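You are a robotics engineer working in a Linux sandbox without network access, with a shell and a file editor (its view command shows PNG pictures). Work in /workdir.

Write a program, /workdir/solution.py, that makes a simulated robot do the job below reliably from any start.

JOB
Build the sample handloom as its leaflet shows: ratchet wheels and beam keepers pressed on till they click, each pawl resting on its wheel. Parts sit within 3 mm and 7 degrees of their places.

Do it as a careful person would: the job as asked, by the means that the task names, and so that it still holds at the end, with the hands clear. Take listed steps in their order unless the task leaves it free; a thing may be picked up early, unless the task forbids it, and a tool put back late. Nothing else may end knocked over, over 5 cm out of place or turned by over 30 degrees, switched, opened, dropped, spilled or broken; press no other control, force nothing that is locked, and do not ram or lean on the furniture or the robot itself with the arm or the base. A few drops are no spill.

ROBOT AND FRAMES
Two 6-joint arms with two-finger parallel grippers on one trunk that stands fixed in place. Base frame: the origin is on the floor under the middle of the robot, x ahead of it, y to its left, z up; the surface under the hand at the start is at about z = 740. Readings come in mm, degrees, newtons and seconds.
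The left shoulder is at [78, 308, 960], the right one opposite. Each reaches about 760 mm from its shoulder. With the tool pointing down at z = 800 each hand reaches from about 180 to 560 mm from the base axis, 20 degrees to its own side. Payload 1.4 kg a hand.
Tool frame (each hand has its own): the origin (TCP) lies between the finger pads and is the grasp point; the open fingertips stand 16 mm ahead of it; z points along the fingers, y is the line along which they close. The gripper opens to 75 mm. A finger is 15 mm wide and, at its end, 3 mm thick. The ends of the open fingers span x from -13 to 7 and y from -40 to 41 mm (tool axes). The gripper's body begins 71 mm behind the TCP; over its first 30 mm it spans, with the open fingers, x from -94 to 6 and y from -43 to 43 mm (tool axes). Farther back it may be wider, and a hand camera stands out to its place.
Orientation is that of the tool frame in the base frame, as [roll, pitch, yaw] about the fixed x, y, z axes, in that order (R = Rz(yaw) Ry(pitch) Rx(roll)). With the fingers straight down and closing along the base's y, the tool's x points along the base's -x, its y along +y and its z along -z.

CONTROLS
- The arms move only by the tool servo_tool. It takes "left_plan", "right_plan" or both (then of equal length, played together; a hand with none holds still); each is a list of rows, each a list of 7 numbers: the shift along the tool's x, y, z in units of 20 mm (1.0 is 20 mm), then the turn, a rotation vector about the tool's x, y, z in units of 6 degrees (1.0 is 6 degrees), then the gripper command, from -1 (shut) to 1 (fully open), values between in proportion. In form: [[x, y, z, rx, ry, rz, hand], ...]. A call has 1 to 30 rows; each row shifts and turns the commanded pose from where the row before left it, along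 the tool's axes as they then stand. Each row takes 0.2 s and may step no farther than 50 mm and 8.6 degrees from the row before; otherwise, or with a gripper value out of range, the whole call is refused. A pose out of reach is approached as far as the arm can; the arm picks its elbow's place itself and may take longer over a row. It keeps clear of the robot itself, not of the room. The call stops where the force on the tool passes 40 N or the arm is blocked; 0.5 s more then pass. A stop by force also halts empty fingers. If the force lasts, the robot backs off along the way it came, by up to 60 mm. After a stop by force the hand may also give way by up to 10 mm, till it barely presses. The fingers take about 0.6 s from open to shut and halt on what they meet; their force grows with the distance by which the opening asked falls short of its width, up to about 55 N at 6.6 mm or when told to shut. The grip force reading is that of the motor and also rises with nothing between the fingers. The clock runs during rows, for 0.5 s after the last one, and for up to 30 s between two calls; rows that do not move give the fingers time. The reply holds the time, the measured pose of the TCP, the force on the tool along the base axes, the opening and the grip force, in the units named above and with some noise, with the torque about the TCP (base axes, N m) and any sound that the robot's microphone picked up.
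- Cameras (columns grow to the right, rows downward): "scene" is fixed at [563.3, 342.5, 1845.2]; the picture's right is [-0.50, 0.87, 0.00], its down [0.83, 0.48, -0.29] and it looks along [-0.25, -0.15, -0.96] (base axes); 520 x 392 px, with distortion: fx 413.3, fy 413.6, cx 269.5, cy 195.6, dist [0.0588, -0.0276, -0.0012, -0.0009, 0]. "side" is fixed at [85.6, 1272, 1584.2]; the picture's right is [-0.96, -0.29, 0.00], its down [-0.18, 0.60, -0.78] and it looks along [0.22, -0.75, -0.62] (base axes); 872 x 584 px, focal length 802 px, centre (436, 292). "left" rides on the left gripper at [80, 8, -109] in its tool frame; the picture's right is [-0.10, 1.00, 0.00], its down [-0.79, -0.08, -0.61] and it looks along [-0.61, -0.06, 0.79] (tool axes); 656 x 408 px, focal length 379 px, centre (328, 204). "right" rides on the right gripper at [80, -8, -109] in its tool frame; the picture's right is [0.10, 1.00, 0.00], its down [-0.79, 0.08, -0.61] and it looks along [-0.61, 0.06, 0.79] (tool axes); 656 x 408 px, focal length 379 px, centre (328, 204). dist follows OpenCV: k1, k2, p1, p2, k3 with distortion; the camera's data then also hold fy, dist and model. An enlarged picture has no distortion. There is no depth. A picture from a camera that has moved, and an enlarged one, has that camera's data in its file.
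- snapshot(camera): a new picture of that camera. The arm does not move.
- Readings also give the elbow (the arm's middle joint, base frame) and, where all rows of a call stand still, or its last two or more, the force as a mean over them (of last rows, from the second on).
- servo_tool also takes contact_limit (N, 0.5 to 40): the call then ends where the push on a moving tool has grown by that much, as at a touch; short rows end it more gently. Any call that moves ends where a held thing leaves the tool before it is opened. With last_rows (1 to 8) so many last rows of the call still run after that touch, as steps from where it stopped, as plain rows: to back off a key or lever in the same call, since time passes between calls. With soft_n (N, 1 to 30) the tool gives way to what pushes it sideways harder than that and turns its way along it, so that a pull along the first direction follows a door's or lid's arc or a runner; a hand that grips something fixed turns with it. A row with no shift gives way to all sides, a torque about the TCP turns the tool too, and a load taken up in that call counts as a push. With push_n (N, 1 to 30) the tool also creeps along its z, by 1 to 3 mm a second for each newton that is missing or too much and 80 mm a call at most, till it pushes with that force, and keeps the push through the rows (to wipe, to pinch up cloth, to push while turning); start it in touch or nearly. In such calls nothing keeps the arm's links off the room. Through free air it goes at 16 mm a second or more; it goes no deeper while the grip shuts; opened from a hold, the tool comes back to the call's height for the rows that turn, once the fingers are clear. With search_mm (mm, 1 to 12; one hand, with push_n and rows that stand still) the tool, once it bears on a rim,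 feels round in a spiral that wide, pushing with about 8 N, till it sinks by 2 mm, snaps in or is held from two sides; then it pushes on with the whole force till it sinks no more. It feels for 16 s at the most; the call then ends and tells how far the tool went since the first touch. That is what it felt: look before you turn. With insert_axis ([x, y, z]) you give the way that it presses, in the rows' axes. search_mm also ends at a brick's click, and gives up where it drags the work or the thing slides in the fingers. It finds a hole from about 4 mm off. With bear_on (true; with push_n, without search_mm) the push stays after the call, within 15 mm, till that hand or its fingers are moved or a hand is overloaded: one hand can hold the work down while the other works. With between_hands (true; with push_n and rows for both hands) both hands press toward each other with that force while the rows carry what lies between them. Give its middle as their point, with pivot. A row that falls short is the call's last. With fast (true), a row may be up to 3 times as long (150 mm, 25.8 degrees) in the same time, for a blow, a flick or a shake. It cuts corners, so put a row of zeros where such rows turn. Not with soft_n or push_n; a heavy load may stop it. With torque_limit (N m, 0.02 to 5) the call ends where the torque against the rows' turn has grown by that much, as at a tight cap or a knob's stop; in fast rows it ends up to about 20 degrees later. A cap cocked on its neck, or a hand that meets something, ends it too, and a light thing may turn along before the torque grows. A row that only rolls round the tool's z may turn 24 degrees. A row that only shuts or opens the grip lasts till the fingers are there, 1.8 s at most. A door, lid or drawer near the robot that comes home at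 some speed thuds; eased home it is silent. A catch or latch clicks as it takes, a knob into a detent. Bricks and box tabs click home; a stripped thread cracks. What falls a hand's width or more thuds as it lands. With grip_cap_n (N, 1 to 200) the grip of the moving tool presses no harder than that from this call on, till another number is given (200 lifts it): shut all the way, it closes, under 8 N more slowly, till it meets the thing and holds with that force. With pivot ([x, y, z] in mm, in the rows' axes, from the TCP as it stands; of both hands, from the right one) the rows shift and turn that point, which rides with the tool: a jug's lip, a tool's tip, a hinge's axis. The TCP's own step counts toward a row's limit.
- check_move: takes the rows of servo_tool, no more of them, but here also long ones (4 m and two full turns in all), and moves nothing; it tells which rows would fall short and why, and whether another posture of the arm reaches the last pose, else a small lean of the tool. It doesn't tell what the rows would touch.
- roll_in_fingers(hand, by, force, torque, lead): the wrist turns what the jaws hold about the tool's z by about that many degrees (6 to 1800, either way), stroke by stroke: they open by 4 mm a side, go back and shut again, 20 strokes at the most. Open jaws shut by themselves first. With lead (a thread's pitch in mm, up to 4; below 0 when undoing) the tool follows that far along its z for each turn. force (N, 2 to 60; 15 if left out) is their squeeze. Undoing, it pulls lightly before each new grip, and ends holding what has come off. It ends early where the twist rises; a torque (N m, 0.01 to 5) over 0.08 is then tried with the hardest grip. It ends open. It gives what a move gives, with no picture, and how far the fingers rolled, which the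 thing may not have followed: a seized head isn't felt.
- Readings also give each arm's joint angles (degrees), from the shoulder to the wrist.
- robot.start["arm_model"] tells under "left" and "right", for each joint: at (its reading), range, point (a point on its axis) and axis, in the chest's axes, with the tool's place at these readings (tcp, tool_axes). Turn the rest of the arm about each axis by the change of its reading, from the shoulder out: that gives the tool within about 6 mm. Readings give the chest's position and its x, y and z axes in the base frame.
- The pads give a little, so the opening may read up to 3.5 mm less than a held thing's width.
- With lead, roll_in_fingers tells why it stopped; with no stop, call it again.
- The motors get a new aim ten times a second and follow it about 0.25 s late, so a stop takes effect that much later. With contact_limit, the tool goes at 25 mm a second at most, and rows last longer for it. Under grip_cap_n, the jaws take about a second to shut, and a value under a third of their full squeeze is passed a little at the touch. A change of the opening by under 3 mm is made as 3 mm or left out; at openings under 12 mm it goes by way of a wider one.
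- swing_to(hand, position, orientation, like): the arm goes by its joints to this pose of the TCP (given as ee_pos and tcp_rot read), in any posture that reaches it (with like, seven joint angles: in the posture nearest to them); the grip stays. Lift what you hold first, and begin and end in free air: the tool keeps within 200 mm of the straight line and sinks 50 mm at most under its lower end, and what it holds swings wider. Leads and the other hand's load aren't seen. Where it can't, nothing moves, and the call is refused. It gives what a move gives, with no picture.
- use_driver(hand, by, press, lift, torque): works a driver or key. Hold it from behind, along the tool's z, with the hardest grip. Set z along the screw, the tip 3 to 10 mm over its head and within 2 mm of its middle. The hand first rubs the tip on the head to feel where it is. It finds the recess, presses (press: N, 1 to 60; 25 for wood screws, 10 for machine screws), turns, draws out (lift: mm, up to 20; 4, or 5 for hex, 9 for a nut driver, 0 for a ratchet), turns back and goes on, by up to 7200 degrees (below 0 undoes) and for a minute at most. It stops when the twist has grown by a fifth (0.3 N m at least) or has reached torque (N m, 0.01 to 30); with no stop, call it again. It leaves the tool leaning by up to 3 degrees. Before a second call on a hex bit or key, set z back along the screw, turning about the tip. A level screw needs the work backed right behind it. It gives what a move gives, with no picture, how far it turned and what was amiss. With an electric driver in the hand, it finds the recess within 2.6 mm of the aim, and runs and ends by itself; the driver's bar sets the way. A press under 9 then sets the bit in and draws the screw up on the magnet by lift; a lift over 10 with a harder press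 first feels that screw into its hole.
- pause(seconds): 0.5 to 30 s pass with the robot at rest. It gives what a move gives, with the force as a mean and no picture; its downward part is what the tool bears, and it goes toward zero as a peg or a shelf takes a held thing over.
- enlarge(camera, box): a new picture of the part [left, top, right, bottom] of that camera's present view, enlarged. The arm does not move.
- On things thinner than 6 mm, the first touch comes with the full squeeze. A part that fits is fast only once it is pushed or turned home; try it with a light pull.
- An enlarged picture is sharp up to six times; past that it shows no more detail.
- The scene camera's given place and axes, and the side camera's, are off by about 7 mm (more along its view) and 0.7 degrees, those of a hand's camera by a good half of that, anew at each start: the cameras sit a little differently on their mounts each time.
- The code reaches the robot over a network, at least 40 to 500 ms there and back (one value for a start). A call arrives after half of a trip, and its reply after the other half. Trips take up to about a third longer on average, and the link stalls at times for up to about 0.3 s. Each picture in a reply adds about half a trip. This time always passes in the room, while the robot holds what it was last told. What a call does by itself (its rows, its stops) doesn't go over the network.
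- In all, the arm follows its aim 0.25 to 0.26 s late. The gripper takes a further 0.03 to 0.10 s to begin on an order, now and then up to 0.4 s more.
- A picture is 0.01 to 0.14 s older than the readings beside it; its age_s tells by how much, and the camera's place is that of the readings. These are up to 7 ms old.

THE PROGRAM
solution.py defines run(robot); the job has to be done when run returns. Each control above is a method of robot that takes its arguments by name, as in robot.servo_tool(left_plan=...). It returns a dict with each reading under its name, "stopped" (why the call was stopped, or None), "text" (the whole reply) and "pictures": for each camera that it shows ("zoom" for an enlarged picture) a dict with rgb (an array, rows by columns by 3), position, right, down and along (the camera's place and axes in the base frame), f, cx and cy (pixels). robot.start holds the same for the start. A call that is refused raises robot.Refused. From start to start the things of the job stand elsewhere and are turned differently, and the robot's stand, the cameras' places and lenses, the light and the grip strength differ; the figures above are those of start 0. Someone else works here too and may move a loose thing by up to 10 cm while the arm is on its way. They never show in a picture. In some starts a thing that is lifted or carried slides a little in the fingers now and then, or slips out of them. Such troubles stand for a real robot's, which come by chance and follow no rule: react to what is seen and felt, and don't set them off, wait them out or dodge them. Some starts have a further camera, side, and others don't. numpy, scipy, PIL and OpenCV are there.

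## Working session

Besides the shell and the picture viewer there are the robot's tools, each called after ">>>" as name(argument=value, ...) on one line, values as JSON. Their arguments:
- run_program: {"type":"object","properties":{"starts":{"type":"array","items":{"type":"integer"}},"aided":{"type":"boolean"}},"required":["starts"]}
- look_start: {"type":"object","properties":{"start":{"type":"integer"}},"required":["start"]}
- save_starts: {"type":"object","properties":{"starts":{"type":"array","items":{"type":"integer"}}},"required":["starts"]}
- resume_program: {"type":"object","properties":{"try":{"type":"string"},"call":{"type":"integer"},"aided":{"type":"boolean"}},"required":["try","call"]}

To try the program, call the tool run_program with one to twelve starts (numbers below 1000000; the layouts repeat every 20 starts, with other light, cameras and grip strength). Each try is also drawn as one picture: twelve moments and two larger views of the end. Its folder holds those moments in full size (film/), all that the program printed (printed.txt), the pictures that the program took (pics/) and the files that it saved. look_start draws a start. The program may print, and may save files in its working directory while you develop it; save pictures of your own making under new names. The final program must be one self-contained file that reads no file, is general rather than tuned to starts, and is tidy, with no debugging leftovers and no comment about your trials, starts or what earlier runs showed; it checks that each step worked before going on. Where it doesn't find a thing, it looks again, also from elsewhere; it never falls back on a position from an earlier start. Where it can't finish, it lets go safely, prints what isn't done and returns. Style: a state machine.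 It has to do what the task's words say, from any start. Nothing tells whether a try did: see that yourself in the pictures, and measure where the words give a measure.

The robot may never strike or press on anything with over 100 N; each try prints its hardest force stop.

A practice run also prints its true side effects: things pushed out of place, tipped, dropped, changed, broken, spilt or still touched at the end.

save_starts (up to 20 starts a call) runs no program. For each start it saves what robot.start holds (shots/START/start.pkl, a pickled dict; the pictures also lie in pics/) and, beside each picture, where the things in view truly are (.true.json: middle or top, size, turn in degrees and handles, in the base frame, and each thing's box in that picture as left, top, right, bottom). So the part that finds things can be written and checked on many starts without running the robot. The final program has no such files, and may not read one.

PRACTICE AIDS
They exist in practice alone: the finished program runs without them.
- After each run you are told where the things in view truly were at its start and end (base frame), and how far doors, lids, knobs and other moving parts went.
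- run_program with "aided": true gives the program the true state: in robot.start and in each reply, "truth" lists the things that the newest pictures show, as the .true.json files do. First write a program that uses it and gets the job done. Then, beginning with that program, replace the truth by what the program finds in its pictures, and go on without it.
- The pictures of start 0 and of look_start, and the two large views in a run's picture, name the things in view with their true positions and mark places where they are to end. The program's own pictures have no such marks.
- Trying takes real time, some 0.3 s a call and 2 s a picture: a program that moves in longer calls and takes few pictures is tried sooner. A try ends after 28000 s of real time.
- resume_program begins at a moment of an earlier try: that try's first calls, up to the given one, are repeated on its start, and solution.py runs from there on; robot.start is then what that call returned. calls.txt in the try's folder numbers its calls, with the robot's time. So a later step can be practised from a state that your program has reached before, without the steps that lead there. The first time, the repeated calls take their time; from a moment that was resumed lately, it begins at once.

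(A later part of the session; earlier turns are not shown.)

```bash
cd /workdir && cat src/f_loom.py
```

```text
# ---------------------------------------------------------------- the loom

U, V = 0, 1


class Fitting:
    """How a kind of part goes home, along way in the base's frame. U and V are the two directions across that way.

    The part leads with a point nose mm ahead of its origin. rims tells with how many mm to go it can land on
    something, and in which directions it is then to be swept. In each direction it comes leaning by slant degrees
    and aside mm from its middle, and its guides may give way by give mm. For the last short mm there is no room
    for the fingers to open."""

    def __init__(self, nose, rims, slant, aside, give=(0, 0), way=-Z, short=0.0, clicks=False):
        self.nose, self.rims, self.way, self.short, self.clicks = nose, rims, way, short, clicks
        self.slant, self.aside, self.give = (np.array(pair, float) for pair in (slant, aside, give))
        self.levels = np.array([max((left for left, axes in rims.items() if axis in axes), default=0) for axis in (U, V)])
        self.entry = max(rims) + 2


FITTINGS = {
    'side': Fitting(0, {14: (V, U), 7: (U,)}, (1, 12), (3, 4), (4, 0)),
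    'post': Fitting(0, {17: (V, U)}, (8, 8), (4, 4)),
    'rail': Fitting(-18, {36: (V,), 18: (U,)}, (12, 0), (3.5, 0), (0, 4)),
    'beam': Fitting(0, {41: (V,), 30: (U,)}, (0, 0), (0, 0), (0, 3)),
    'wheel': Fitting(7, {17: (V,)}, (0, -12), (0, 3), way=Y, short=9, clicks=True),
    'keeper': Fitting(17, {17: (U,)}, (12, 0), (4, 0), clicks=True),
    'pawl': Fitting(5, {16: (V,)}, (0, -12), (0, 3), way=Y, short=7),
    'heddle': Fitting(0, {74: (U,), 67: (V, U)}, (10, 3.5), (3.5, 3), (4, 4)),
    'shuttle': Fitting(5, {8: (U,)}, (8, 0), (4, 0), (2, 4)),
}


# How loosely the parts sit in the loom: sigmas of their shift in mm and their turn in degrees, in the base's axes.
PLAY = {'side': ((0.3, 0.4, 0), (1.5, 0, 0)), 'post': ((0.3, 0.3, 0), (0.8, 0.8, 0)), 'rail': ((0.4, 0.8, 0), 0),
        'beam': ((0.3, 1.8, 0), 0), 'wheel': ((0, 2, 0), (0, 6, 0)), 'keeper': ((0, 1, 0), 0),
        'pawl': ((0, 1.5, 0), (0, 3, 0)), 'heddle': ((1, 1, 0), 0), 'shuttle': ((1, 1, 0), 0)}


class Place:
    """Where a part belongs, in the base's frame. It is put in at T, from where it settles at home."""

    def __init__(self, kind, home, T=None):
        self.kind, self.home, self.fitting = kind, home, FITTINGS[kind.split()[-1]]
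        self.T = home if T is None else T
        self.settling = home @ inv(self.T)
        self.part, self.done = None, False

    def holds(self, T):
        """Tells whether the part, at the pose T in the base's frame, sits here."""
        shape, off = SHAPES[self.kind], inv(self.home) @ T
        return np.linalg.norm(apply(off, shape.middle) - shape.middle) < 3.5 and shape.depth(apply(off, shape.corners)).max() < 5.5


def pawl_place(s):
    """A pawl goes on raised over its wheel, and with its hub ahead, since a finger is in the way of its tip."""
    return Place('pawl', flat(s * 42, -100, 69.5, 90 - 90 * s) @ spun(X, 90) @ spun(Z, -3),
                 flat(s * 42, -99, 69.5, 90 - 93 * s) @ spun(X, 90) @ spun(Z, 5))


def leaflet_steps():
    return [
        [Place('plain side', flat(0, 85, -14)), Place('pinned side', flat(0, -85, -14))],
        [Place('post', flat(0, 64, -17, 180)), Place('post', flat(0, -64, -17))]
        + mirrored(lambda s: Place('rail', flat(s * 128, 0, 30, 90))),
        [Place('cloth beam', flat(-85, 0, 40.6, 90)), Place('warp beam', flat(85, 0, 40.6, 90))],
        mirrored(lambda s: Place('wheel', pose((s * 85, -100, 40.6)) @ spun(X, 90)))
        + [Place('keeper', flat(s * 85, t * 85, 66)) for t in (-1, 1) for s in (-1, 1)],
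        mirrored(pawl_place) + [Place('heddle', flat(0, 0, 23, 90)), Place('shuttle', flat(-35, 0, 88, 90))]]


class Hold:
    """A family of grips: the fingertips at one of the tips, closing along across, and pointing along towards
    after a lean about across. They open by gap a side, and only a hold that fits is used to put a part in."""

    def __init__(self, tips, across, towards, width, leans=range(-60, 61, 10), gap=7.0, fits=True, cost=0.0):
        self.width, self.gap, self.fits = width, gap, fits
        self.tools, self.costs = [], []
        for (rank, tip), lean, y in itertools.product(enumerate(tips), leans, (across, -across)):
            z = turn(across, lean) @ towards
            self.tools.append(pose(tip - TIP[2] * z, np.column_stack([np.cross(y, z), y, z])))
            self.costs.append(cost + 0.3 * rank + (lean / 70) ** 2)


class Kind:
    """The grips of a kind of part as tool poses in its frame, and the turns that leave it as it was."""

    def __init__(self, name, holds, alike):
        self.shape, self.alike = SHAPES[name], np.array(alike)
        rows = [(T, cost, h.width, h.gap, h.fits) for h in holds for T, cost in zip(h.tools, h.costs)]
        tools, costs, widths, gaps, fits = (np.array(column) for column in zip(*rows))
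        alone = Obstacles([Thing(name, self.shape, pose())])
        free = alone.room(hand_pieces(tools, widths + 2 * gaps)) > 1.5
        self.tools = (self.alike[:, None] @ tools[free]).reshape(-1, 4, 4)
        self.costs, self.widths, self.gaps, self.fits = (np.tile(a[free], len(alike)) for a in (costs, widths, gaps, fits))
        self.openings = self.widths + 2 * self.gaps


@functools.cache
def kind_of(name):
    same, half_turn = [pose()], [pose(), spun(Z, 180)]
    if name == 'base':
        return Kind(name, [Hold([(x, 98.25, -10) for x in (0, 50, -50, 100, -100)], Y, -Z, 13.5, (-20, 0, 20), 4.0)], half_turn)
    if name.endswith('side'):
        fallen = mirrored(lambda s: Hold([(x, 3 * s, 73) for x in (-107, 107)], X, s * Y, 30.8, (-20, 0, 20), 3.5, False))
        return Kind(name, [Hold([(0, 0, 77), (12, 0, 77), (-12, 0, 77)], Y, -Z, 12)] + fallen, same)
    if name.endswith('beam'):
        tips = [(x, 0, -7) for x in (0, 20, -20, 40, -40)]
        return Kind(name, [Hold(tips, Y, -Z, 34 if name == 'cloth beam' else 40, range(-60, 61, 15), gap=5.0)],
                    [spun(X, a) for a in range(0, 360, 20)])
    if name == 'rail':
        return Kind(name, [Hold([(x, 0, 24) for x in (0, 25, -25)], Y, -Z, 10),
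                           Hold([(x, 2.5, 22) for x in (55, -55)], Z, Y, 44, (-30, 0, 30), 5.0, False)], half_turn)
    if name == 'post':
        return Kind(name, [Hold([(0, 0, 88), (0, 0, 96)], X, -Z, 24),
                           Hold([(0, 0, 40)], X, -Z, 24, (-90, -70, 70, 90), fits=False),
                           Hold([(0, 0, 30)], Y, -Z, 20, (-90, -70, 70, 90), fits=False)], same)
    if name == 'heddle':
        return Kind(name, [Hold([(x, 0, 72) for x in (0, 25, -25)], Y, -Z, 10)], half_turn)
    if name == 'shuttle':
        return Kind(name, [Hold([(x, 0, -4) for x in (0, 20, -20, 40, -40)], Y, -Z, 27, gap=5.0),
                           Hold([(x, 0, 0) for x in (75, -75)], Z, Y, 10, (-30, 0, 30), fits=False)],
                    half_turn + [T @ spun(X, 180) for T in half_turn])
    if name == 'keeper':
        wide = range(-90, 91, 15)
        return Kind(name, [Hold([(0, 0, 2.5), (0, 0, 5), (8, 0, 4), (11, 0, 4)], Y, -Z, 15, wide, gap=5.0),
                           Hold([(0, 0, 2.5), (0, 0, 5), (0, 3, 6), (0, -3, 6)], X, -Z, 30, wide, gap=4.0, cost=0.3),
                           Hold([(0, y, -10) for y in (3, -3)], X, -Z, 12, range(90, 271, 30), 5.0, False),
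                           Hold([(0, 0, -8)], Y, -Z, 12, range(90, 271, 30), 5.0, False)], half_turn)
    if name == 'wheel':
        return Kind(name, [Hold([(0, 0, -4)], Y, -Z, 44, (-40, -20, 0, 20, 40), gap=5.0, fits=False),
                           Hold([(10, 0, 0)], Z, -X, 14, (0,), gap=4.0)],
                    [spun(Z, a) @ spun(X, b) for a in np.arange(0, 360, 22.5) for b in (0, 180)])
    return Kind(name, [Hold([(0, 0, -2.5)], Y, -Z, 18, (-40, -20, 0, 20, 40), gap=5.0, fits=False),
                       Hold([(34, -3, 0)], Z, -Y, 10, gap=4.0)], [pose(), spun(X, 180)])


def upright(up):
    return Rotation.align_vectors([Z], [unit(up)])[0].as_matrix()


def lying(shape, R):
    return pose(-(shape.corners @ R[2]).min() * Z, R)


def rests_of(name):
    """The poses in which a part can lie on the level z = 0; in the first it is safe to put it down."""
    ups = {'post': (Z, X, -X, Y, -Y), 'keeper': (Z, -Z, (0, 1, 0.09), (0.88, 0, 0.47)), 'rail': (Z, Y), 'heddle': (Z, Y),
           'plain side': (Z, Y, -Y), 'pinned side': (Z, -Y, (0, 0.97, 0.23)), 'pawl': (Z, (-0.08, 1, 0))}.get(name, [Z])
    return [lying(SHAPES[name], upright(up)) for up in ups]


def attitudes(name, tilted):
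    """The ways in which a part may lie turned: at rest on a level, or leaning on something as well."""
    shape, rests = SHAPES[name], [T[:3, :3] for T in rests_of(name)]
    if tilted:
        ups = [turn(Z, 137.5 * k) @ turn(Y, math.degrees(math.acos(1 - (k + 0.5) / 20))) @ Z for k in range(40)]
        rests += [upright(up / np.maximum(shape.high - shape.low, 40) ** 0.75) for up in ups]
    return np.vstack([turns(Z, np.arange(0, 360, np.clip(400 / shape.reach, 4, 12))) @ R for R in rests])


class Leg:
    """One hand's share in moving a part: its grip, the part's pose at the end, and what happens there."""

    PLACE, PASS, PUT_DOWN = 'place', 'pass', 'put down'

    def __init__(self, arm, tool, width, gap, fits, end=None, ending=None):
        self.arm, self.tool, self.width, self.gap, self.fits = arm, tool, width, gap, fits
        self.opening, self.end, self.ending = width + 2 * gap, end, ending

    def until(self, end, ending):
        return Leg(self.arm, self.tool, self.width, self.gap, self.fits, end, ending)


class Planner:
    """Finds the legs that take a part to its place: directly, from hand to hand, or by way of a put-down."""

    BACK, LIFT, STAND_OFF = 45.0, 45.0, 20.0
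    PASSING, RESTING = 5.0, 7.0

    def __init__(self, arms, things, part, place, base, whim=0):
        """After setbacks, a whim above 0 makes it try other grips."""
        self.arms, self.part, self.kind = arms, part, kind_of(part.name)
        self.costs = self.kind.costs + np.random.default_rng(whim).uniform(0, min(whim, 3), len(self.kind.costs))
        self.things = [t for t in things if t is not part]
        way, short = base[:3, :3] @ place.fitting.way, place.fitting.short
        self.goals = base @ place.T @ self.kind.alike
        self.short, self.out = -way * short, -way * (place.fitting.entry + self.STAND_OFF - short)
        fits, count = self.kind.fits, len(self.kind.tools)
        self.last_costs = {arm: np.full(count, np.inf) for arm in arms}
        self.last_ends = {arm: np.zeros((count, 4, 4)) for arm in arms}
        for arm in arms:
            self.last_costs[arm][fits], self.last_ends[arm][fits] = self.placing(
                arm, self.kind.tools[fits], self.kind.openings[fits])

    def picking(self, arm, T, costs=0.0):
        """For each grip, the cost of picking the part up from the pose T, on top of the given costs."""
        costs, kind = costs + self.costs, self.kind
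        ks = np.isfinite(costs)
        costs[ks] += working(arm, self.things, T @ kind.tools[ks], kind.openings[ks], self.LIFT * Z, 300)
        return costs

    def placing(self, arm, tools, openings):
        """For each of some grips: the cost of putting the part in with it, and the part's pose then."""
        every = (shifted(self.goals, self.short) @ tools[:, None]).reshape(-1, 4, 4)
        _, first, back = np.unique((every.reshape(-1, 16) @ np.sqrt(np.arange(16))).round(4), True, True)
        cost = working(arm, self.things, every[first], np.repeat(openings, len(self.goals))[first], self.out)
        cost = cost[back].reshape(len(tools), -1)
        return cost.min(1), self.goals[cost.argmin(1)]

    def leg(self, arm, k):
        kind = self.kind
        return Leg(arm, kind.tools[k], kind.widths[k], kind.gaps[k], kind.fits[k], self.last_ends[arm][k], Leg.PLACE)

    def plan(self, held=None):
        """The cost and the legs, beginning with the leg held if the part is in a hand already."""
        if held:
            cost, end = self.placing(held.arm, held.tool[None], np.array([held.opening]))
            firsts, plans = [(0.0, held)], [(cost[0] if held.fits else np.inf, [held.until(end[0], Leg.PLACE)])]
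        else:
            firsts, plans = [], []
            for arm in self.arms:
                costs = self.picking(arm, self.part.T)
                firsts += [(costs[k], self.leg(arm, k)) for k in np.argsort(costs)[:25] if np.isfinite(costs[k])]
                costs = costs + self.last_costs[arm]
                plans.append((costs.min(), [self.leg(arm, costs.argmin())]))
        for planning in (self.passing, self.resting):
            plans += planning(firsts, min(cost for cost, _ in plans))
        cost, legs = min(plans, key=lambda plan: plan[0])
        return cost, legs if np.isfinite(cost) else []

    def passing(self, firsts, limit):
        pairs, plans = [], []
        for cost, leg in firsts:
            taker = next(a for a in self.arms if a is not leg.arm)
            costs = cost + self.PASSING + self.costs + self.last_costs[taker]
            ks = np.argsort(costs)[:min(200, (costs < limit).sum())]
            if len(ks):
                costs = costs[ks] + cramped(self.between_hands(leg, ks) - 1)
                pairs += [(costs[i], leg, self.leg(taker, ks[i])) for i in np.argsort(costs)[:5]]
        for cost, giving, taking in sorted(pairs, key=lambda pair: pair[0])[:40]:
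            if cost + 0.5 < limit:
                effort, end = self.meeting(giving, taking)
                plans.append((cost + effort, [giving.until(end, Leg.PASS), taking]))
                limit = min(limit, cost + effort)
        return plans

    def between_hands(self, leg, ks):
        """The room between the hand of a leg and hands with the grips ks, either of them open."""
        kind, rooms = self.kind, []
        for mine, theirs in ((leg.width, kind.openings), (leg.opening, kind.widths)):
            hand = [Thing('hand', shape, T[0]) for shape, T in hand_pieces(leg.tool[None], mine)]
            rooms.append(Obstacles(hand).room(hand_pieces(kind.tools[ks], theirs[ks]), 8.0))
        return np.minimum(*rooms)

    def meeting(self, giving, taking):
        """The cost of the best pose at which to pass the part on, and that pose."""
        poses = meeting_poses()
        qs = [[leg.arm.joints(poses @ leg.tool @ pose(-back * Z)) for back in (0, self.BACK)] for leg in (giving, taking)]
        cost = sum(strain(q) + (q[:, 3:] ** 2).sum(1) / 12000 for pair in qs for q in pair) / 2
        for k in np.argsort(cost)[:min(8, np.isfinite(cost).sum())]:
            giver, taker = giving.arm.body(qs[0][0][k], giving.opening), taking.arm.pieces(qs[1][0][k], taking.opening)
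            rooms = [Obstacles(giver).room(taker[4:]), Obstacles(giver[4:]).room(taker[:4]),
                     Mover(giving.arm, self.things, giving.opening, self.part, inv(giving.tool)).room([qs[0][0][k]]),
                     Mover(taking.arm, self.things, taking.opening).room([qs[1][0][k]])]
            if min(rooms) > 12:
                return cost[k], poses[k]
        return np.inf, None

    def spots(self, rest, count=500):
        """Poses in which the part can be left on a tray or on the base, lying as it does in the pose rest."""
        rng, shape = np.random.default_rng(0), self.kind.shape
        floors = [t.T @ pose(rng.uniform(t.shape.low, t.shape.high) * (1, 1, 0) + FLOORS[t.name] * Z)
                  for t in self.things if t.name in FLOORS for _ in range(count)]
        spots = np.array([T @ spun(Z, rng.uniform(0, 360)) @ rest @ self.kind.alike[rng.integers(len(self.kind.alike))]
                          for T in floors])
        under = apply(spots, shape.corners[np.argsort(shape.corners[:, 0])[::1 + len(shape.corners) // 16]])
        under[:, :, 2] = under[:, :, 2].min(1, keepdims=True) - 3
        borne = [t.shape.depth(apply(inv(t.T), under.reshape(-1, 3))) < 0 for t in self.things if t.name in FLOORS]
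        free = Obstacles(self.things).room([(shape, shifted(spots, 8 * Z))], 8.0) > 7.5
        return spots[free & np.any(borne, 0).reshape(len(spots), -1).all(1)]

    def anywhere(self, held):
        """The leg that puts a held part down where that is easiest."""
        for rest in rests_of(self.part.name) + [lying(self.kind.shape, self.part.T[:3, :3])]:
            spots = self.spots(rest)
            costs = working(held.arm, self.things, spots @ held.tool, np.full(len(spots), held.opening), self.LIFT * Z)
            if np.isfinite(costs).any():
                return held.until(spots[costs.argmin()], Leg.PUT_DOWN)
        raise Setback(f'there is no room to put the {self.part.name} down')

    def resting(self, firsts, limit):
        if not firsts or limit < self.RESTING + 2:
            return []
        spots, plans = self.spots(rests_of(self.part.name)[0]), []
        if not len(spots):
            return []

        def rough(arm, tools, costs):
            at = (spots[:, None] @ tools).reshape(-1, 4, 4)
            return (strain(arm.joints(at)) + 2.5 * (1 + at[:, 2, 2])).reshape(len(spots), -1).T + costs[:, None]
        lasts = {arm: np.argsort(costs + self.costs)[:60] for arm, costs in self.last_costs.items()}
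        putting = np.vstack([rough(leg.arm, leg.tool[None], np.array([cost])) for cost, leg in firsts])
        taking = np.vstack([rough(arm, self.kind.tools[ks], self.last_costs[arm][ks]) for arm, ks in lasts.items()])
        total = putting.min(0) + taking.min(0)
        for k in np.argsort(total)[:min(10, np.isfinite(total).sum())]:
            options = [firsts[i] for i in np.argsort(putting[:, k])[:3]]
            costs = [cost + working(leg.arm, self.things, (spots[k] @ leg.tool)[None], np.array([leg.opening]), self.LIFT * Z)[0]
                     for cost, leg in options]
            cost = min(costs) + min(self.picking(arm, spots[k], self.last_costs[arm]).min() for arm in self.arms)
            plans.append((cost + self.RESTING, [options[np.argmin(costs)][1].until(spots[k], Leg.PUT_DOWN)]))
        return plans


def working(arm, things, tools, openings, away, most=150):
    """What it costs to work at each of some tool poses, to come along the fingers and to leave by away."""
    qs = [arm.joints(T) for T in (tools, tools @ pose(-Planner.BACK * Z), shifted(tools, away))]
    cost = sum(strain(q) for q in qs) / 3 + 2.5 * (1 + tools[:, 2, 2])
    rows = np.argsort(cost)[:min(most, np.isfinite(cost).sum())]
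    total = np.full(len(cost), np.inf)
    if len(rows):
        room = Mover(arm, things, np.tile(openings[rows], 3)).room(np.vstack([q[rows] for q in qs]), 8.0)
        total[rows] = cost[rows] + cramped(room.reshape(3, -1).min(0))
    return total


def cramped(room):
    """What it costs to work with so little room."""
    return np.where(room > 0.8, 4 / np.maximum(room, 0.8) - 0.5, np.inf)


@functools.cache
def meeting_poses(count=5000):
    poses = np.tile(np.eye(4), (count, 1, 1))
    poses[:, :3, :3] = Rotation.random(count, 0).as_matrix()
    poses[:, :3, 3] = np.random.default_rng(0).uniform((330, -90, 930), (470, 90, 1020), (count, 3))
    return poses
```

```bash
cd /workdir && cat src/e_plan.py
```

```text
# ---------------------------------------------------------------- planning

class Setback(Exception):
    """A step did not work out; the text says how."""


def sunk(shape, points):
    """For each set of points in a shape's frame: how far the nearest lies outside it, if that is near."""
    outside = np.maximum(shape.low - points, points - shape.high).max(-1)
    least = np.maximum(outside.min(1), Obstacles.NEAR)
    i, j = np.nonzero(outside < Obstacles.NEAR)
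    if len(i):
        np.minimum.at(least, i, shape.depth(points[i, j]))
    return least


def gaps(shape, other, poses):
    """The room between two shapes, for each pose of the first in the frame of the other."""
    return np.minimum(sunk(other, apply(poses, shape.probes)), sunk(shape, apply(np.linalg.inv(poses), other.probes)))


class Obstacles:
    """Things that stand still while something moves."""

    NEAR = 32.0

    def __init__(self, things):
        self.shapes = [t.shape for t in things]
        self.into = np.array([inv(t.T) for t in things])
        self.middles = np.array([apply(t.T, t.shape.middle) for t in things])
        self.lows, self.highs, self.reaches, self.berths = (
            np.array([getattr(s, a) for s in self.shapes]) for a in ('low', 'high', 'reach', 'berth'))

    def room(self, pieces, most=16.0):
        """For each row of the pieces' poses: the least room, less the berths, and at most most."""
        room = np.full(len(pieces[0][1]), most)
        for shape, poses in pieces:
            corners = apply(poses, list(itertools.product(*zip(shape.low, shape.high))))
            local = apply(self.into, corners.reshape(-1, 3)).reshape(len(self.shapes), -1, 8, 3)
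            theirs = apply(np.linalg.inv(poses), self.middles)
            far = np.maximum(np.maximum(self.lows[:, None] - local.max(2), local.min(2) - self.highs[:, None]).max(-1),
                             (np.maximum(shape.low - theirs, theirs - shape.high).max(-1) - self.reaches).T)
            berths = self.berths + shape.berth
            for k in np.argsort(far.min(1)):
                rows = np.flatnonzero(far[k] - berths[k] < np.where(room > -3, room, -np.inf))
                if len(rows):
                    room[rows] = np.minimum(room[rows], gaps(shape, self.shapes[k], self.into[k] @ poses[rows]) - berths[k])
        return room


class Mover:
    """An arm with its opening and its load, among obstacles. The robot itself guards its trunk by the readings."""

    GUARDED = Obstacles([Thing('trunk', TRUNK, pose())])

    def __init__(self, arm, things, opening, load=None, grip=None):
        self.arm, self.opening, self.load, self.grip = arm, opening, load, grip
        self.obstacles = Obstacles([t for t in things if t is not load])

    @classmethod
    def guard(cls, arm, qs, opening, most=16.0):
        return cls.GUARDED.room(hand_pieces(arm.nominal @ frames(np.asarray(qs))[3], opening), most + 3) - 3

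    def room(self, qs, most=16.0):
        pieces = self.arm.pieces(qs, self.opening)
        loaded = [(self.load.shape, pieces[2][1] @ self.grip)] if self.load else []
        room = np.minimum(self.obstacles.room(pieces[:-2] + loaded, most), self.guard(self.arm, qs, self.opening, most))
        return np.minimum(room, self.obstacles.room([(s, T @ pose(90 * Z)) for s, T in pieces[-2:-1]], most))

    def steps(self, a, b, step, degrees):
        """Rows from a to b by the joints, without a."""
        fine = np.linspace(a, b, 9)
        tools = frames(fine)[3]
        way = np.linalg.norm(np.diff(tools[:, :3, 3], axis=0), axis=1).max()
        turned = max(angle(A.T @ B) for A, B in zip(tools[:-1, :3, :3], tools[1:, :3, :3]))
        return np.linspace(a, b, 1 + max(1, math.ceil(8 * max(way / step, turned / degrees))))[1:]

    def route(self, start, goal):
        """Corners of a free way between two sets of joint angles."""
        ends = self.room([start, goal])

        def free(a, b):
            qs = self.steps(a, b, 18, 5)
            away = np.minimum(*(np.abs(qs - end).max(1) + 2 * room for end, room in zip((start, goal), ends)))
            needed = np.minimum(away / 2 - 1.5, 12)
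            return all((self.room(qs[part], 12.5) > needed[part]).all()
                       for part in (slice(len(qs) // 2, None, 5), slice(None)))

        if free(start, goal):
            return [start, goal]
        rng, trees = np.random.default_rng(1), ([[start]], [[goal]])
        for turn_number in range(400):
            grown, other = trees[turn_number % 2], trees[1 - turn_number % 2]
            branch = grown[rng.integers(len(grown)) if turn_number > 12 else 0]
            q = branch[-1] + rng.uniform(0, 0.5) * (other[0][0] - branch[-1]) + rng.normal(size=6) * min(2 + turn_number / 3, 20)
            q = np.clip(q + rng.uniform(0, 1) * np.array([0, -26, -6, 14, 0, 0]), LOWEST, HIGHEST)
            if self.room([q])[0] > 8 and free(branch[-1], q):
                grown.append(branch + [q])
                nearest = min(other, key=lambda b: np.abs(b[-1] - q).sum())
                if free(q, nearest[-1]):
                    corners = grown[-1] + nearest[::-1]
                    return self.straightened(corners if corners[0] is start else corners[::-1], free)
        raise Setback('no free way for the arm')

    @staticmethod
    def straightened(corners, free):
        kept, at = corners[:1], 0
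        while at < len(corners) - 1:
            at = next(k for k in range(len(corners) - 1, at, -1) if k == at + 1 or free(corners[at], corners[k]))
            kept.append(corners[at])
        return kept

    def rows(self, start, goal):
        corners = self.route(start, goal)
        pace = (30, 6) if self.load else (42, 7.5)
        return np.vstack([self.steps(a, b, *pace) for a, b in zip(corners, corners[1:])])
```

```bash
cd /workdir && cat src/g_world.py
```

```text
# ---------------------------------------------------------------- what is where

class World:
    """The arms and the things as far as they are known, and the ways of looking at them."""

    def __init__(self, robot):
        self.robot = robot
        self.arms = [Arm(robot, name) for name in ('left', 'right')]
        self.trunk = Thing('trunk', TRUNK, pose())
        self.things = [Thing('table', SHAPES['table'], flat(0, 0, TABLE)), self.trunk, Thing('shoulders', SHOULDERS, pose())]
        self.overhead = camera_pose(robot.start['pictures']['scene'])
        self.built = {}

    def named(self, name):
        return [t for t in self.things if t.name == name]

    @property
    def base(self):
        return self.named('base')[0]

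    @property
    def holders(self):
        return [t for t in self.things if t.name in FLOORS]

    def riders(self, holder):
        return [holder] + [t for t in self.things if t.holder is holder]

    def other(self, arm):
        return next(a for a in self.arms if a is not arm)

    def nearest(self, point):
        return min(self.arms, key=lambda arm: np.linalg.norm(arm.nominal[:3, 3] - point))

    def holder_under(self, part):
        """The tray or base that a part lies on, if any."""
        return next((t for t in self.holders
                     if (np.abs(apply(inv(t.T) @ part.T, part.shape.middle) - t.shape.middle)
                         < (t.shape.high - t.shape.low) / 2)[:2].all()), None)

    def build_in(self, part, seat):
        self.built[part], part.T, part.holder = seat, self.base.T @ seat, self.base

    def bodies(self):
        return [t for arm in self.arms for t in arm.body()]

    def mover(self, arm, opening=None):
        things = self.things + self.other(arm).body()
        return Mover(arm, things, max(arm.opening, arm.asked) if opening is None else opening, arm.load, arm.grip)

    def travel(self, arm, q):
        arm.watching = False
        arm.play(self.mover(arm).rows(arm.aim, q))
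        if apart(arm.tool, arm.aimed)[0] > 12:
            arm.aim = arm.q

    def reach(self, arm, tool):
        """Takes the tool from anywhere to a pose in free air."""
        arm.local = np.eye(4)
        q = arm.joints(tool)
        if not np.isfinite(strain(q)):
            raise Setback('out of reach')
        self.travel(arm, q)

    def park(self, arm):
        arm.local = np.eye(4)
        if np.abs(arm.aim - arm.parked).max() > 1:
            self.travel(arm, arm.parked)

    def zoomed(self, camera, T, point=None, size=None):
        """A view from a camera at T: all of it, or the part that is size mm high round a point."""
        whole = View(self.robot.start['pictures'][camera], T)
        middle, extent = whole.size / 2, whole.size
        if point is not None:
            middle, depth = whole.project(point)
            extent = whole.size * np.clip(size * whole.f / depth / whole.size[1], 1 / 6, 1)
        corner = np.clip(middle - extent / 2, 0, whole.size - extent)
        reply = self.robot.enlarge(camera=camera, box=np.r_[corner, corner + extent].round().astype(int).tolist())
        return View(reply['pictures']['zoom'], T)

    def sliding(self, holder, shift, degrees):
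        return Freedom(self.riders(holder), apply(holder.T, holder.shape.middle), (shift, shift, 0), (0, 0, degrees))

    def unseen(self, things):
        """All that may hide some things from above."""
        return [t for t in self.things if t not in things] + self.bodies()

    def locate(self, view, holder, centre, span, yaws):
        """Looks for a tray, the base or the leaflet, with what it holds, up to span from centre."""
        things, level, options = self.riders(holder), TABLE - holder.shape.low[2], []
        group, known = [(t.shape, inv(holder.T) @ t.T) for t in things], self.unseen(things)

        def put(T):
            for thing, (_, local) in zip(things, group):
                thing.T = T @ local
        taken = [apply(t.T, t.shape.middle) for t in self.holders if t is not holder]
        found = [T for _, T in hunt(view, group, known, (*centre, level), span, 8, yaws, 24)
                 if all(np.linalg.norm((apply(T, holder.shape.middle) - point)[:2]) > 200 for point in taken)]
        before = holder.T
        for T in found[:4]:
            put(hunt(view, group, known, T[:3, 3], (60, 60), 4, heading(T) + np.arange(-8, 9, 2), 1)[0][1])
            fit = Fit([view], things, known + things, [Freedom(things, holder.T[:3, 3], (8, 8, 0), (0, 0, 2)),
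                                                       Freedom(things, holder.T[:3, 3], (0, 0, 6), (0.6, 0.6, 0))], 24)
            if fit.support[holder] > 0.4:
                options.append((fit.score, flat(*holder.T[:2, 3], level, heading(holder.T))))
        put(max(options, key=lambda option: option[0], default=(0, before))[1])
        if not options:
            raise Setback(f'the {holder.name} is not to be seen')

    def survey(self):
        """Finds the big things in the picture from above, and that camera's true pose with them."""
        del self.things[3:]
        whole = self.zoomed('scene', self.overhead)
        for name, yaws in (('fittings tray', range(0, 360, 8)), ('base', range(0, 180, 8)),
                           ('frame tray', range(0, 360, 8)), ('leaflet', range(-48, 49, 8))):
            holder = Thing(name, SHAPES[name], pose())
            self.things += [holder] + [Thing(kind, SHAPES[kind], T, holder) for kind, T in PACKING.get(name, [])]
            self.locate(whole, holder, (520, 250), (350, 750), yaws)
        views = [whole] + [self.zoomed('scene', self.overhead, apply(t.T, t.shape.middle), 380) for t in self.holders]
        big, middle = self.holders + self.named('leaflet'), self.base.T[:3, 3]
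        freedoms = [Freedom(views + self.things[3:], middle, (12, 12, 0), (0, 0, 0.7)),
                    Freedom(views, middle, (0, 0, 10), (0.7, 0.7, 0))]
        Fit(views, big + [self.trunk], self.things + self.bodies(), freedoms + [self.sliding(t, 4, 1) for t in big], 64)
        self.overhead = whole.T

    def refit(self, holder):
        """Looks from above where a tray or the base stands now."""
        for _ in range(2):
            view = self.zoomed('scene', self.overhead, apply(holder.T, holder.shape.middle), 420)
            fit = Fit([view], self.riders(holder), self.things + self.bodies(), [self.sliding(holder, 5, 1.5)], 48)
            if fit.support[holder] > 0.6:
                return
            self.locate(self.zoomed('scene', self.overhead), holder, holder.T[:2, 3], (250, 250),
                        heading(holder.T) + np.arange(-64, 65, 8))

    def vantage(self, arm, point, bearing, slope, distance):
        """The tool pose from which the hand's camera sees a point past the fingers; bearing is from the arm's foot."""
        x, y = point[:2] - arm.nominal[:2, 3]
        R = turn(Z, math.degrees(math.atan2(y, x)) + bearing) @ turn(Y, slope - 69) @ DOWN
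        return pose(point - R @ (distance * turn(Y, -21) @ Z + arm.mount[:3, 3]), R)

    def calibrate(self, arm):
        """Finds where the camera sits on the hand by the fingers, and the arm's errors by the things."""
        tray = self.named('frame tray' if arm.side > 0 else 'fittings tray')[0]
        near, far = apply(tray.T, tray.shape.middle), self.base.T[:3, 3]
        shots = [(0.5, 0, 55), (0.0, 0, 75), (0.2, 75, 65), (0.2, -75, 65), (1.0, 0, 50), (0.4, 45, 45), (0.4, -45, 45),
                 (0.0, 0, 40)]
        fingers, nominal, pictures = arm.body()[:3], arm.mount, []
        for thing in fingers:
            thing.T = inv(arm.tool) @ thing.T
        for share, bearing, slope in shots:
            qs = arm.joints(np.array([self.vantage(arm, near + share * (far - near), bearing, slope, d) for d in (400, 450, 500)]))
            qs = qs[np.isfinite(strain(qs))]
            lower = arm.joints(shifted(arm.links(qs)[3], (20, 0, -45)))
            qs = qs[self.mover(arm).room(np.where(np.isfinite(lower), lower, qs)) > 15] if len(qs) else qs
            if len(qs):
                self.travel(arm, qs[0])
                pictures.append(self.robot.snapshot(camera=arm.name)['pictures'][arm.name])
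                views = [View(p, nominal) for p in pictures]
                Fit(views, fingers[:2], fingers, [Freedom(views, nominal[:3, 3], (1.9, 1.9, 4), 0.25, nominal[:3, :3])], 16)
                arm.mount = views[0].T
                view = View(pictures[-1], arm.tool @ arm.mount)
                riding = self.riding(arm, view)
                seen = self.holders + [t for t in self.things if t.name.endswith(('side', 'beam'))]
                fit = Fit([view], seen, self.things + riding.members[1:] + self.other(arm).body(), [riding], 100, 150)
                if fit.share(seen) > 0.5:
                    arm.learn(view.T, riding.basis @ fit.spread @ riding.basis.T)
        if len(arm.sightings) < 3:
            raise Setback(f'the {arm.name} camera does not show the things')

    @staticmethod
    def riding(arm, view):
        """The freedom of a hand's camera, with all that rides with it."""
        freedom = Freedom([view] + arm.body()[:3] + ([arm.load] if arm.load else []), arm.tool[:3, 3], 1, 1)
        freedom.basis = arm.camera_doubt()
        return freedom

    def watch(self, arm, point, things, eye, slopes=(12, 25, 38, 52, 68)):
        """Brings a free hand to where its camera shows some things round a point, from another side than an eye."""
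        arm.local, arm.watching, options = np.eye(4), False, []
        stands = itertools.product(range(-100, 101, 20), slopes, (250, 320, 400, 480, 560, 640))
        qs = arm.joints(np.array([self.vantage(arm, point, *stand) for stand in stands]))
        qs = qs[strain(qs) < 2]
        qs = qs[self.mover(arm, OPEN).room(qs, 24.0) > 23] if len(qs) else qs
        points = [apply(t.T, t.shape.points) for t in things]
        points = [p[np.argsort(np.linalg.norm(p - point, axis=1))[:360:8]] for p in points]
        screens, sight = self.things + self.other(arm).body(), unit(point - eye)
        for q in qs:
            lens = (arm.links(q)[3, 0] @ arm.mount)[:3, 3]
            seen = [(cast(lens, p - lens, screens, lambda t: t.shape.fringe)[0] > 0.997).mean() + 0.02 for p in points]
            across = np.linalg.norm(np.cross(unit(point - lens), sight))
            options.append((seen[0] * np.mean(seen[1:] or 1) * across / (1 + strain(q) + np.abs(q - arm.aim).max() / 200), q))
        if options:
            self.travel(arm, max(options, key=lambda option: option[0])[1])
            arm.watching = True
            if arm.asked < OPEN:
                arm.jaws(OPEN)

    def show(self, point, thing, eye=None):
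        """Has one hand watch a thing round a point, with the other one parked. Tells which, if either can."""
        for arm in (self.nearest(point), self.other(self.nearest(point))):
            self.park(self.other(arm))
            self.watch(arm, point, [thing], self.overhead[:3, 3] if eye is None else eye, (35, 45, 55, 68))
            if arm.watching:
                return arm
        return None

    def look(self, arm, parts=(), freedoms=(), starts=12, close=None, slack=1.5):
        """Fits the trays, the loom, the hand's load and some more parts to a picture from the hand.

        The part close is also looked at from above, and by the other hand if that is watching. The load may have
        slid in the fingers by about slack mm."""
        views = [View(self.robot.snapshot(camera=arm.name)['pictures'][arm.name], arm.tool @ arm.mount)]
        riding, tool, other = self.riding(arm, views[0]), arm.tool, self.other(arm)
        freedoms = [riding, *freedoms] + [self.sliding(t, 1.5, 0.4) for t in self.holders]
        for part, seat in self.built.items():
            part.T = self.base.T @ seat
            freedoms.append(Freedom([part], part.T[:3, 3], *PLAY[part.name.split()[-1]], self.base.T[:3, :3]))
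        rocking = [t for t in self.built if not t.name.endswith(('side', 'post', 'heddle'))]
        freedoms.append(Freedom(rocking, self.base.T[:3, 3], (0, 1.5, 0), 0, self.base.T[:3, :3]))
        parts = list(dict.fromkeys([*parts, *self.holders, *self.built]))
        if close:
            field = apply(close.T, close.shape.middle), close.shape.reach + 170
            views.append(self.zoomed('scene', self.overhead, *field))
            if other.watching:
                views.append(self.zoomed(other.name, other.tool @ other.mount, *field))
                freedoms.append(self.riding(other, views[-1]))
        if arm.load:
            slipped = untwist(arm.grip @ inv(arm.flush), np.zeros(3)) * (1, 0, 1, 0, 1, 0)
            arm.load.T = tool @ twist(slipped, np.zeros(3)) @ arm.flush
            along_x, _, along_z = slack + 0.012 * np.ptp(apply(arm.grip, arm.load.shape.corners), axis=0)
            freedoms.append(Freedom([arm.load], tool[:3, 3], (along_x, 0.4, along_z), (0.5, 2 * slack, 0.5), tool[:3, :3]))
            parts.append(arm.load)
        fit = Fit(views, parts, self.things + riding.members[1:4] + arm.body()[3:] + other.body(), freedoms, starts, 160)
        for seeing, view in zip((arm, other), views[::2]):
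            seeing.local = view.T @ inv(seeing.camera(seeing.q, seeing.errors))
        if arm.load:
            arm.grip = inv(arm.tool) @ arm.load.T
        return fit


class Search:
    """Finds a part anew that is not where it was thought to be."""

    TILE, LIKELY, SURE = 240.0, 0.45, 0.6

    def __init__(self, world, part, misses):
        """misses holds the points at which it was found before, to no avail."""
        self.world, self.part, self.shape, self.misses = world, part, part.shape, misses
        self.known, self.last = [t for t in world.things if t is not part], part.T
        self.middle = np.r_[apply(part.T, self.shape.middle)[:2], TABLE + 15]

    def doubt(self, point):
        """Grows for each miss at a point, and far from the trays, the base and where the part was last."""
        far = min(np.linalg.norm(point - self.middle), *(t.shape.depth(apply(inv(t.T), [point]))[0] for t in self.world.holders))
        return 0.08 * sum(np.linalg.norm(point - miss) < 12 for miss in self.misses) + max(far - 50, 0) / 400

    def from_above(self, point, size):
        for arm in self.world.arms:
            self.world.park(arm)
        view = self.world.zoomed('scene', self.world.overhead, point, size)
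        view.screens = self.world.bodies()
        return view

    def from_hand(self, point, size, eye=None):
        arm = self.world.show(point, Thing(self.part.name, self.shape, pose(point - self.shape.middle)), eye)
        if not arm:
            return None
        self.world.look(arm, starts=24)
        view = self.world.zoomed(arm.name, arm.tool @ arm.mount, point, size)
        view.screens = arm.body()[:3]
        return view

    def guesses(self, seeing, centre):
        """The likeliest poses at which the part lies round centre, with their scores."""
        view = seeing(centre, self.TILE + 2.2 * self.shape.reach)
        if not view:
            return
        clues = Clues(view, self.known, self.shape, centre, 0.55 * self.TILE)
        for R in attitudes(self.part.name, False):
            chart = clues.chart(R)
            ray, height = clues.ray(chart), -((self.shape.corners - self.shape.middle) @ R[2]).min()
            point = view.eye + ray * (min(cast(view.eye, ray[None], self.known)[0][0], 2000) + height / min(ray[2], -0.1))
            if np.linalg.norm(point - centre) < self.TILE:
                yield chart.max() - self.doubt(point), pose(point - R @ self.shape.middle, R)

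    def candidates(self, views, point):
        """Some poses round a point, unlike each other, that agree with the views."""
        shape, span = self.shape, 21 + self.shape.reach / 8
        clues = [Clues(view, self.known, shape, point, 1.5 * span) for view in views]
        grid = point + span * np.array(list(itertools.product(np.linspace(-1, 1, 19), repeat=3)))
        grid = grid[grid[:, 2] > TABLE + 3]
        cells, Rs, found, poses = [c.cells(grid) for c in clues], attitudes(self.part.name, True), [], []
        for R in Rs[np.argsort([-clues[0].chart(R).max() for R in Rs])[:400]]:
            scores = sum(c.chart(R)[where] for c, where in zip(clues, cells))
            found.append((scores.max(), pose(grid[scores.argmax()] - R @ shape.middle, R)))
        for _, T in sorted(found, key=lambda option: -option[0]):
            if len(poses) < 10 and all(shape.depth(apply(inv(T) @ other, shape.corners)).max() > 3 for other in poses):
                poses.append(T)
        return poses

    def freedom(self):
        half = (self.shape.high - self.shape.low) / 2
        return Freedom([self.part], apply(self.part.T, self.shape.middle), 2.5, 180 / np.sqrt(half @ half - half ** 2), self.part.T[:3, :3])

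    def polish(self, views, T, jolt=0.0):
        """Fits the part to the views, from about the pose T. Tells how well it fits and rests on things, and its pose."""
        part, cameras = self.part, [view.T for view in views]
        part.T = T
        self.freedom().move(jolt * np.ones(6))
        fit = Fit(views, [part], self.world.things, [self.freedom()] + [Freedom([v], v.eye, 0.8, 0) for v in views[1:]], 16, 140)
        shares = [(marks.trust > 0.55).sum() / (len(marks.trust) + 8) for marks in fit.marks if len(marks.trust) > 8]
        for view, camera in zip(views, cameras):
            view.T = camera
        gap = Obstacles(self.known).room([(self.shape, part.T[None])], 30.0)[0]
        return sum(shares) / max(len(shares), 2) - max(abs(gap) - 2, 0) / 25, part.T

    def identify(self, views, guess):
        """The best of the poses round a guess, with its score."""
        options = [self.polish(views, T) for T in [guess] + self.candidates(views, apply(guess, self.shape.middle))]
        rng = np.random.default_rng(0)
        for k in range(18):
            options.sort(key=lambda option: -option[0])
            options.append(self.polish(views, options[k % 3][1], rng.normal(size=6) * (k > 2)))
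        score, T = max(options, key=lambda option: option[0])
        return score - self.doubt(apply(T, self.shape.middle)), T

    def examine(self, guess):
        """Looks at a place from above, and with a hand from two sides."""
        point, size, self.part.T = apply(guess, self.shape.middle), 2 * self.shape.reach + 80, guess
        views = [self.from_above(point, size)]
        for _ in range(2):
            views += filter(None, [self.from_hand(point, size, views[-1].eye)])
        return self.identify(views, guess) if len(views) > 1 else (0.0, guess)

    def run(self):
        """Looks round where the part was last, then all over the table, and at last with the hands. Tells whether it found it."""
        world, across = self.world, unit(np.cross(self.world.overhead[:3, 0], Z))
        tiles = [self.middle + self.TILE * (i * across + j * np.cross(across, Z)) for i in range(-5, 6) for j in range(-5, 6)]
        tiles = sorted((p for p in tiles if p[0] > 80 and np.linalg.norm(p - world.nearest(p).nominal[:3, 3]) < 720),
                       key=lambda p: np.linalg.norm(p - self.middle))
        best, tried = (0.0, self.last), []
        guesses = [(self.LIKELY + 0.1, self.last)] if self.last[2, 3] < TABLE + 130 else []
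        for seeing, centres in ((self.from_above, tiles[:1]), (self.from_above, tiles[1:]), (self.from_hand, tiles[:9])):
            guesses += [guess for centre in centres for guess in self.guesses(seeing, centre)]
            enough = len(tried) + (2 if len(centres) == 1 else 4)
            for score, T in sorted(guesses, key=lambda guess: -guess[0]):
                point = apply(T, self.shape.middle)
                fresh = all(np.linalg.norm(point - other) > 20 for other in tried)
                if fresh and score >= self.LIKELY and len(tried) < enough and best[0] < self.SURE + 0.1:
                    tried.append(point)
                    best = max(best, self.examine(T), key=lambda option: option[0])
            if best[0] > self.SURE:
                break
        self.part.T = best[1] if best[0] > self.SURE else self.last
        return best[0] > self.SURE
```

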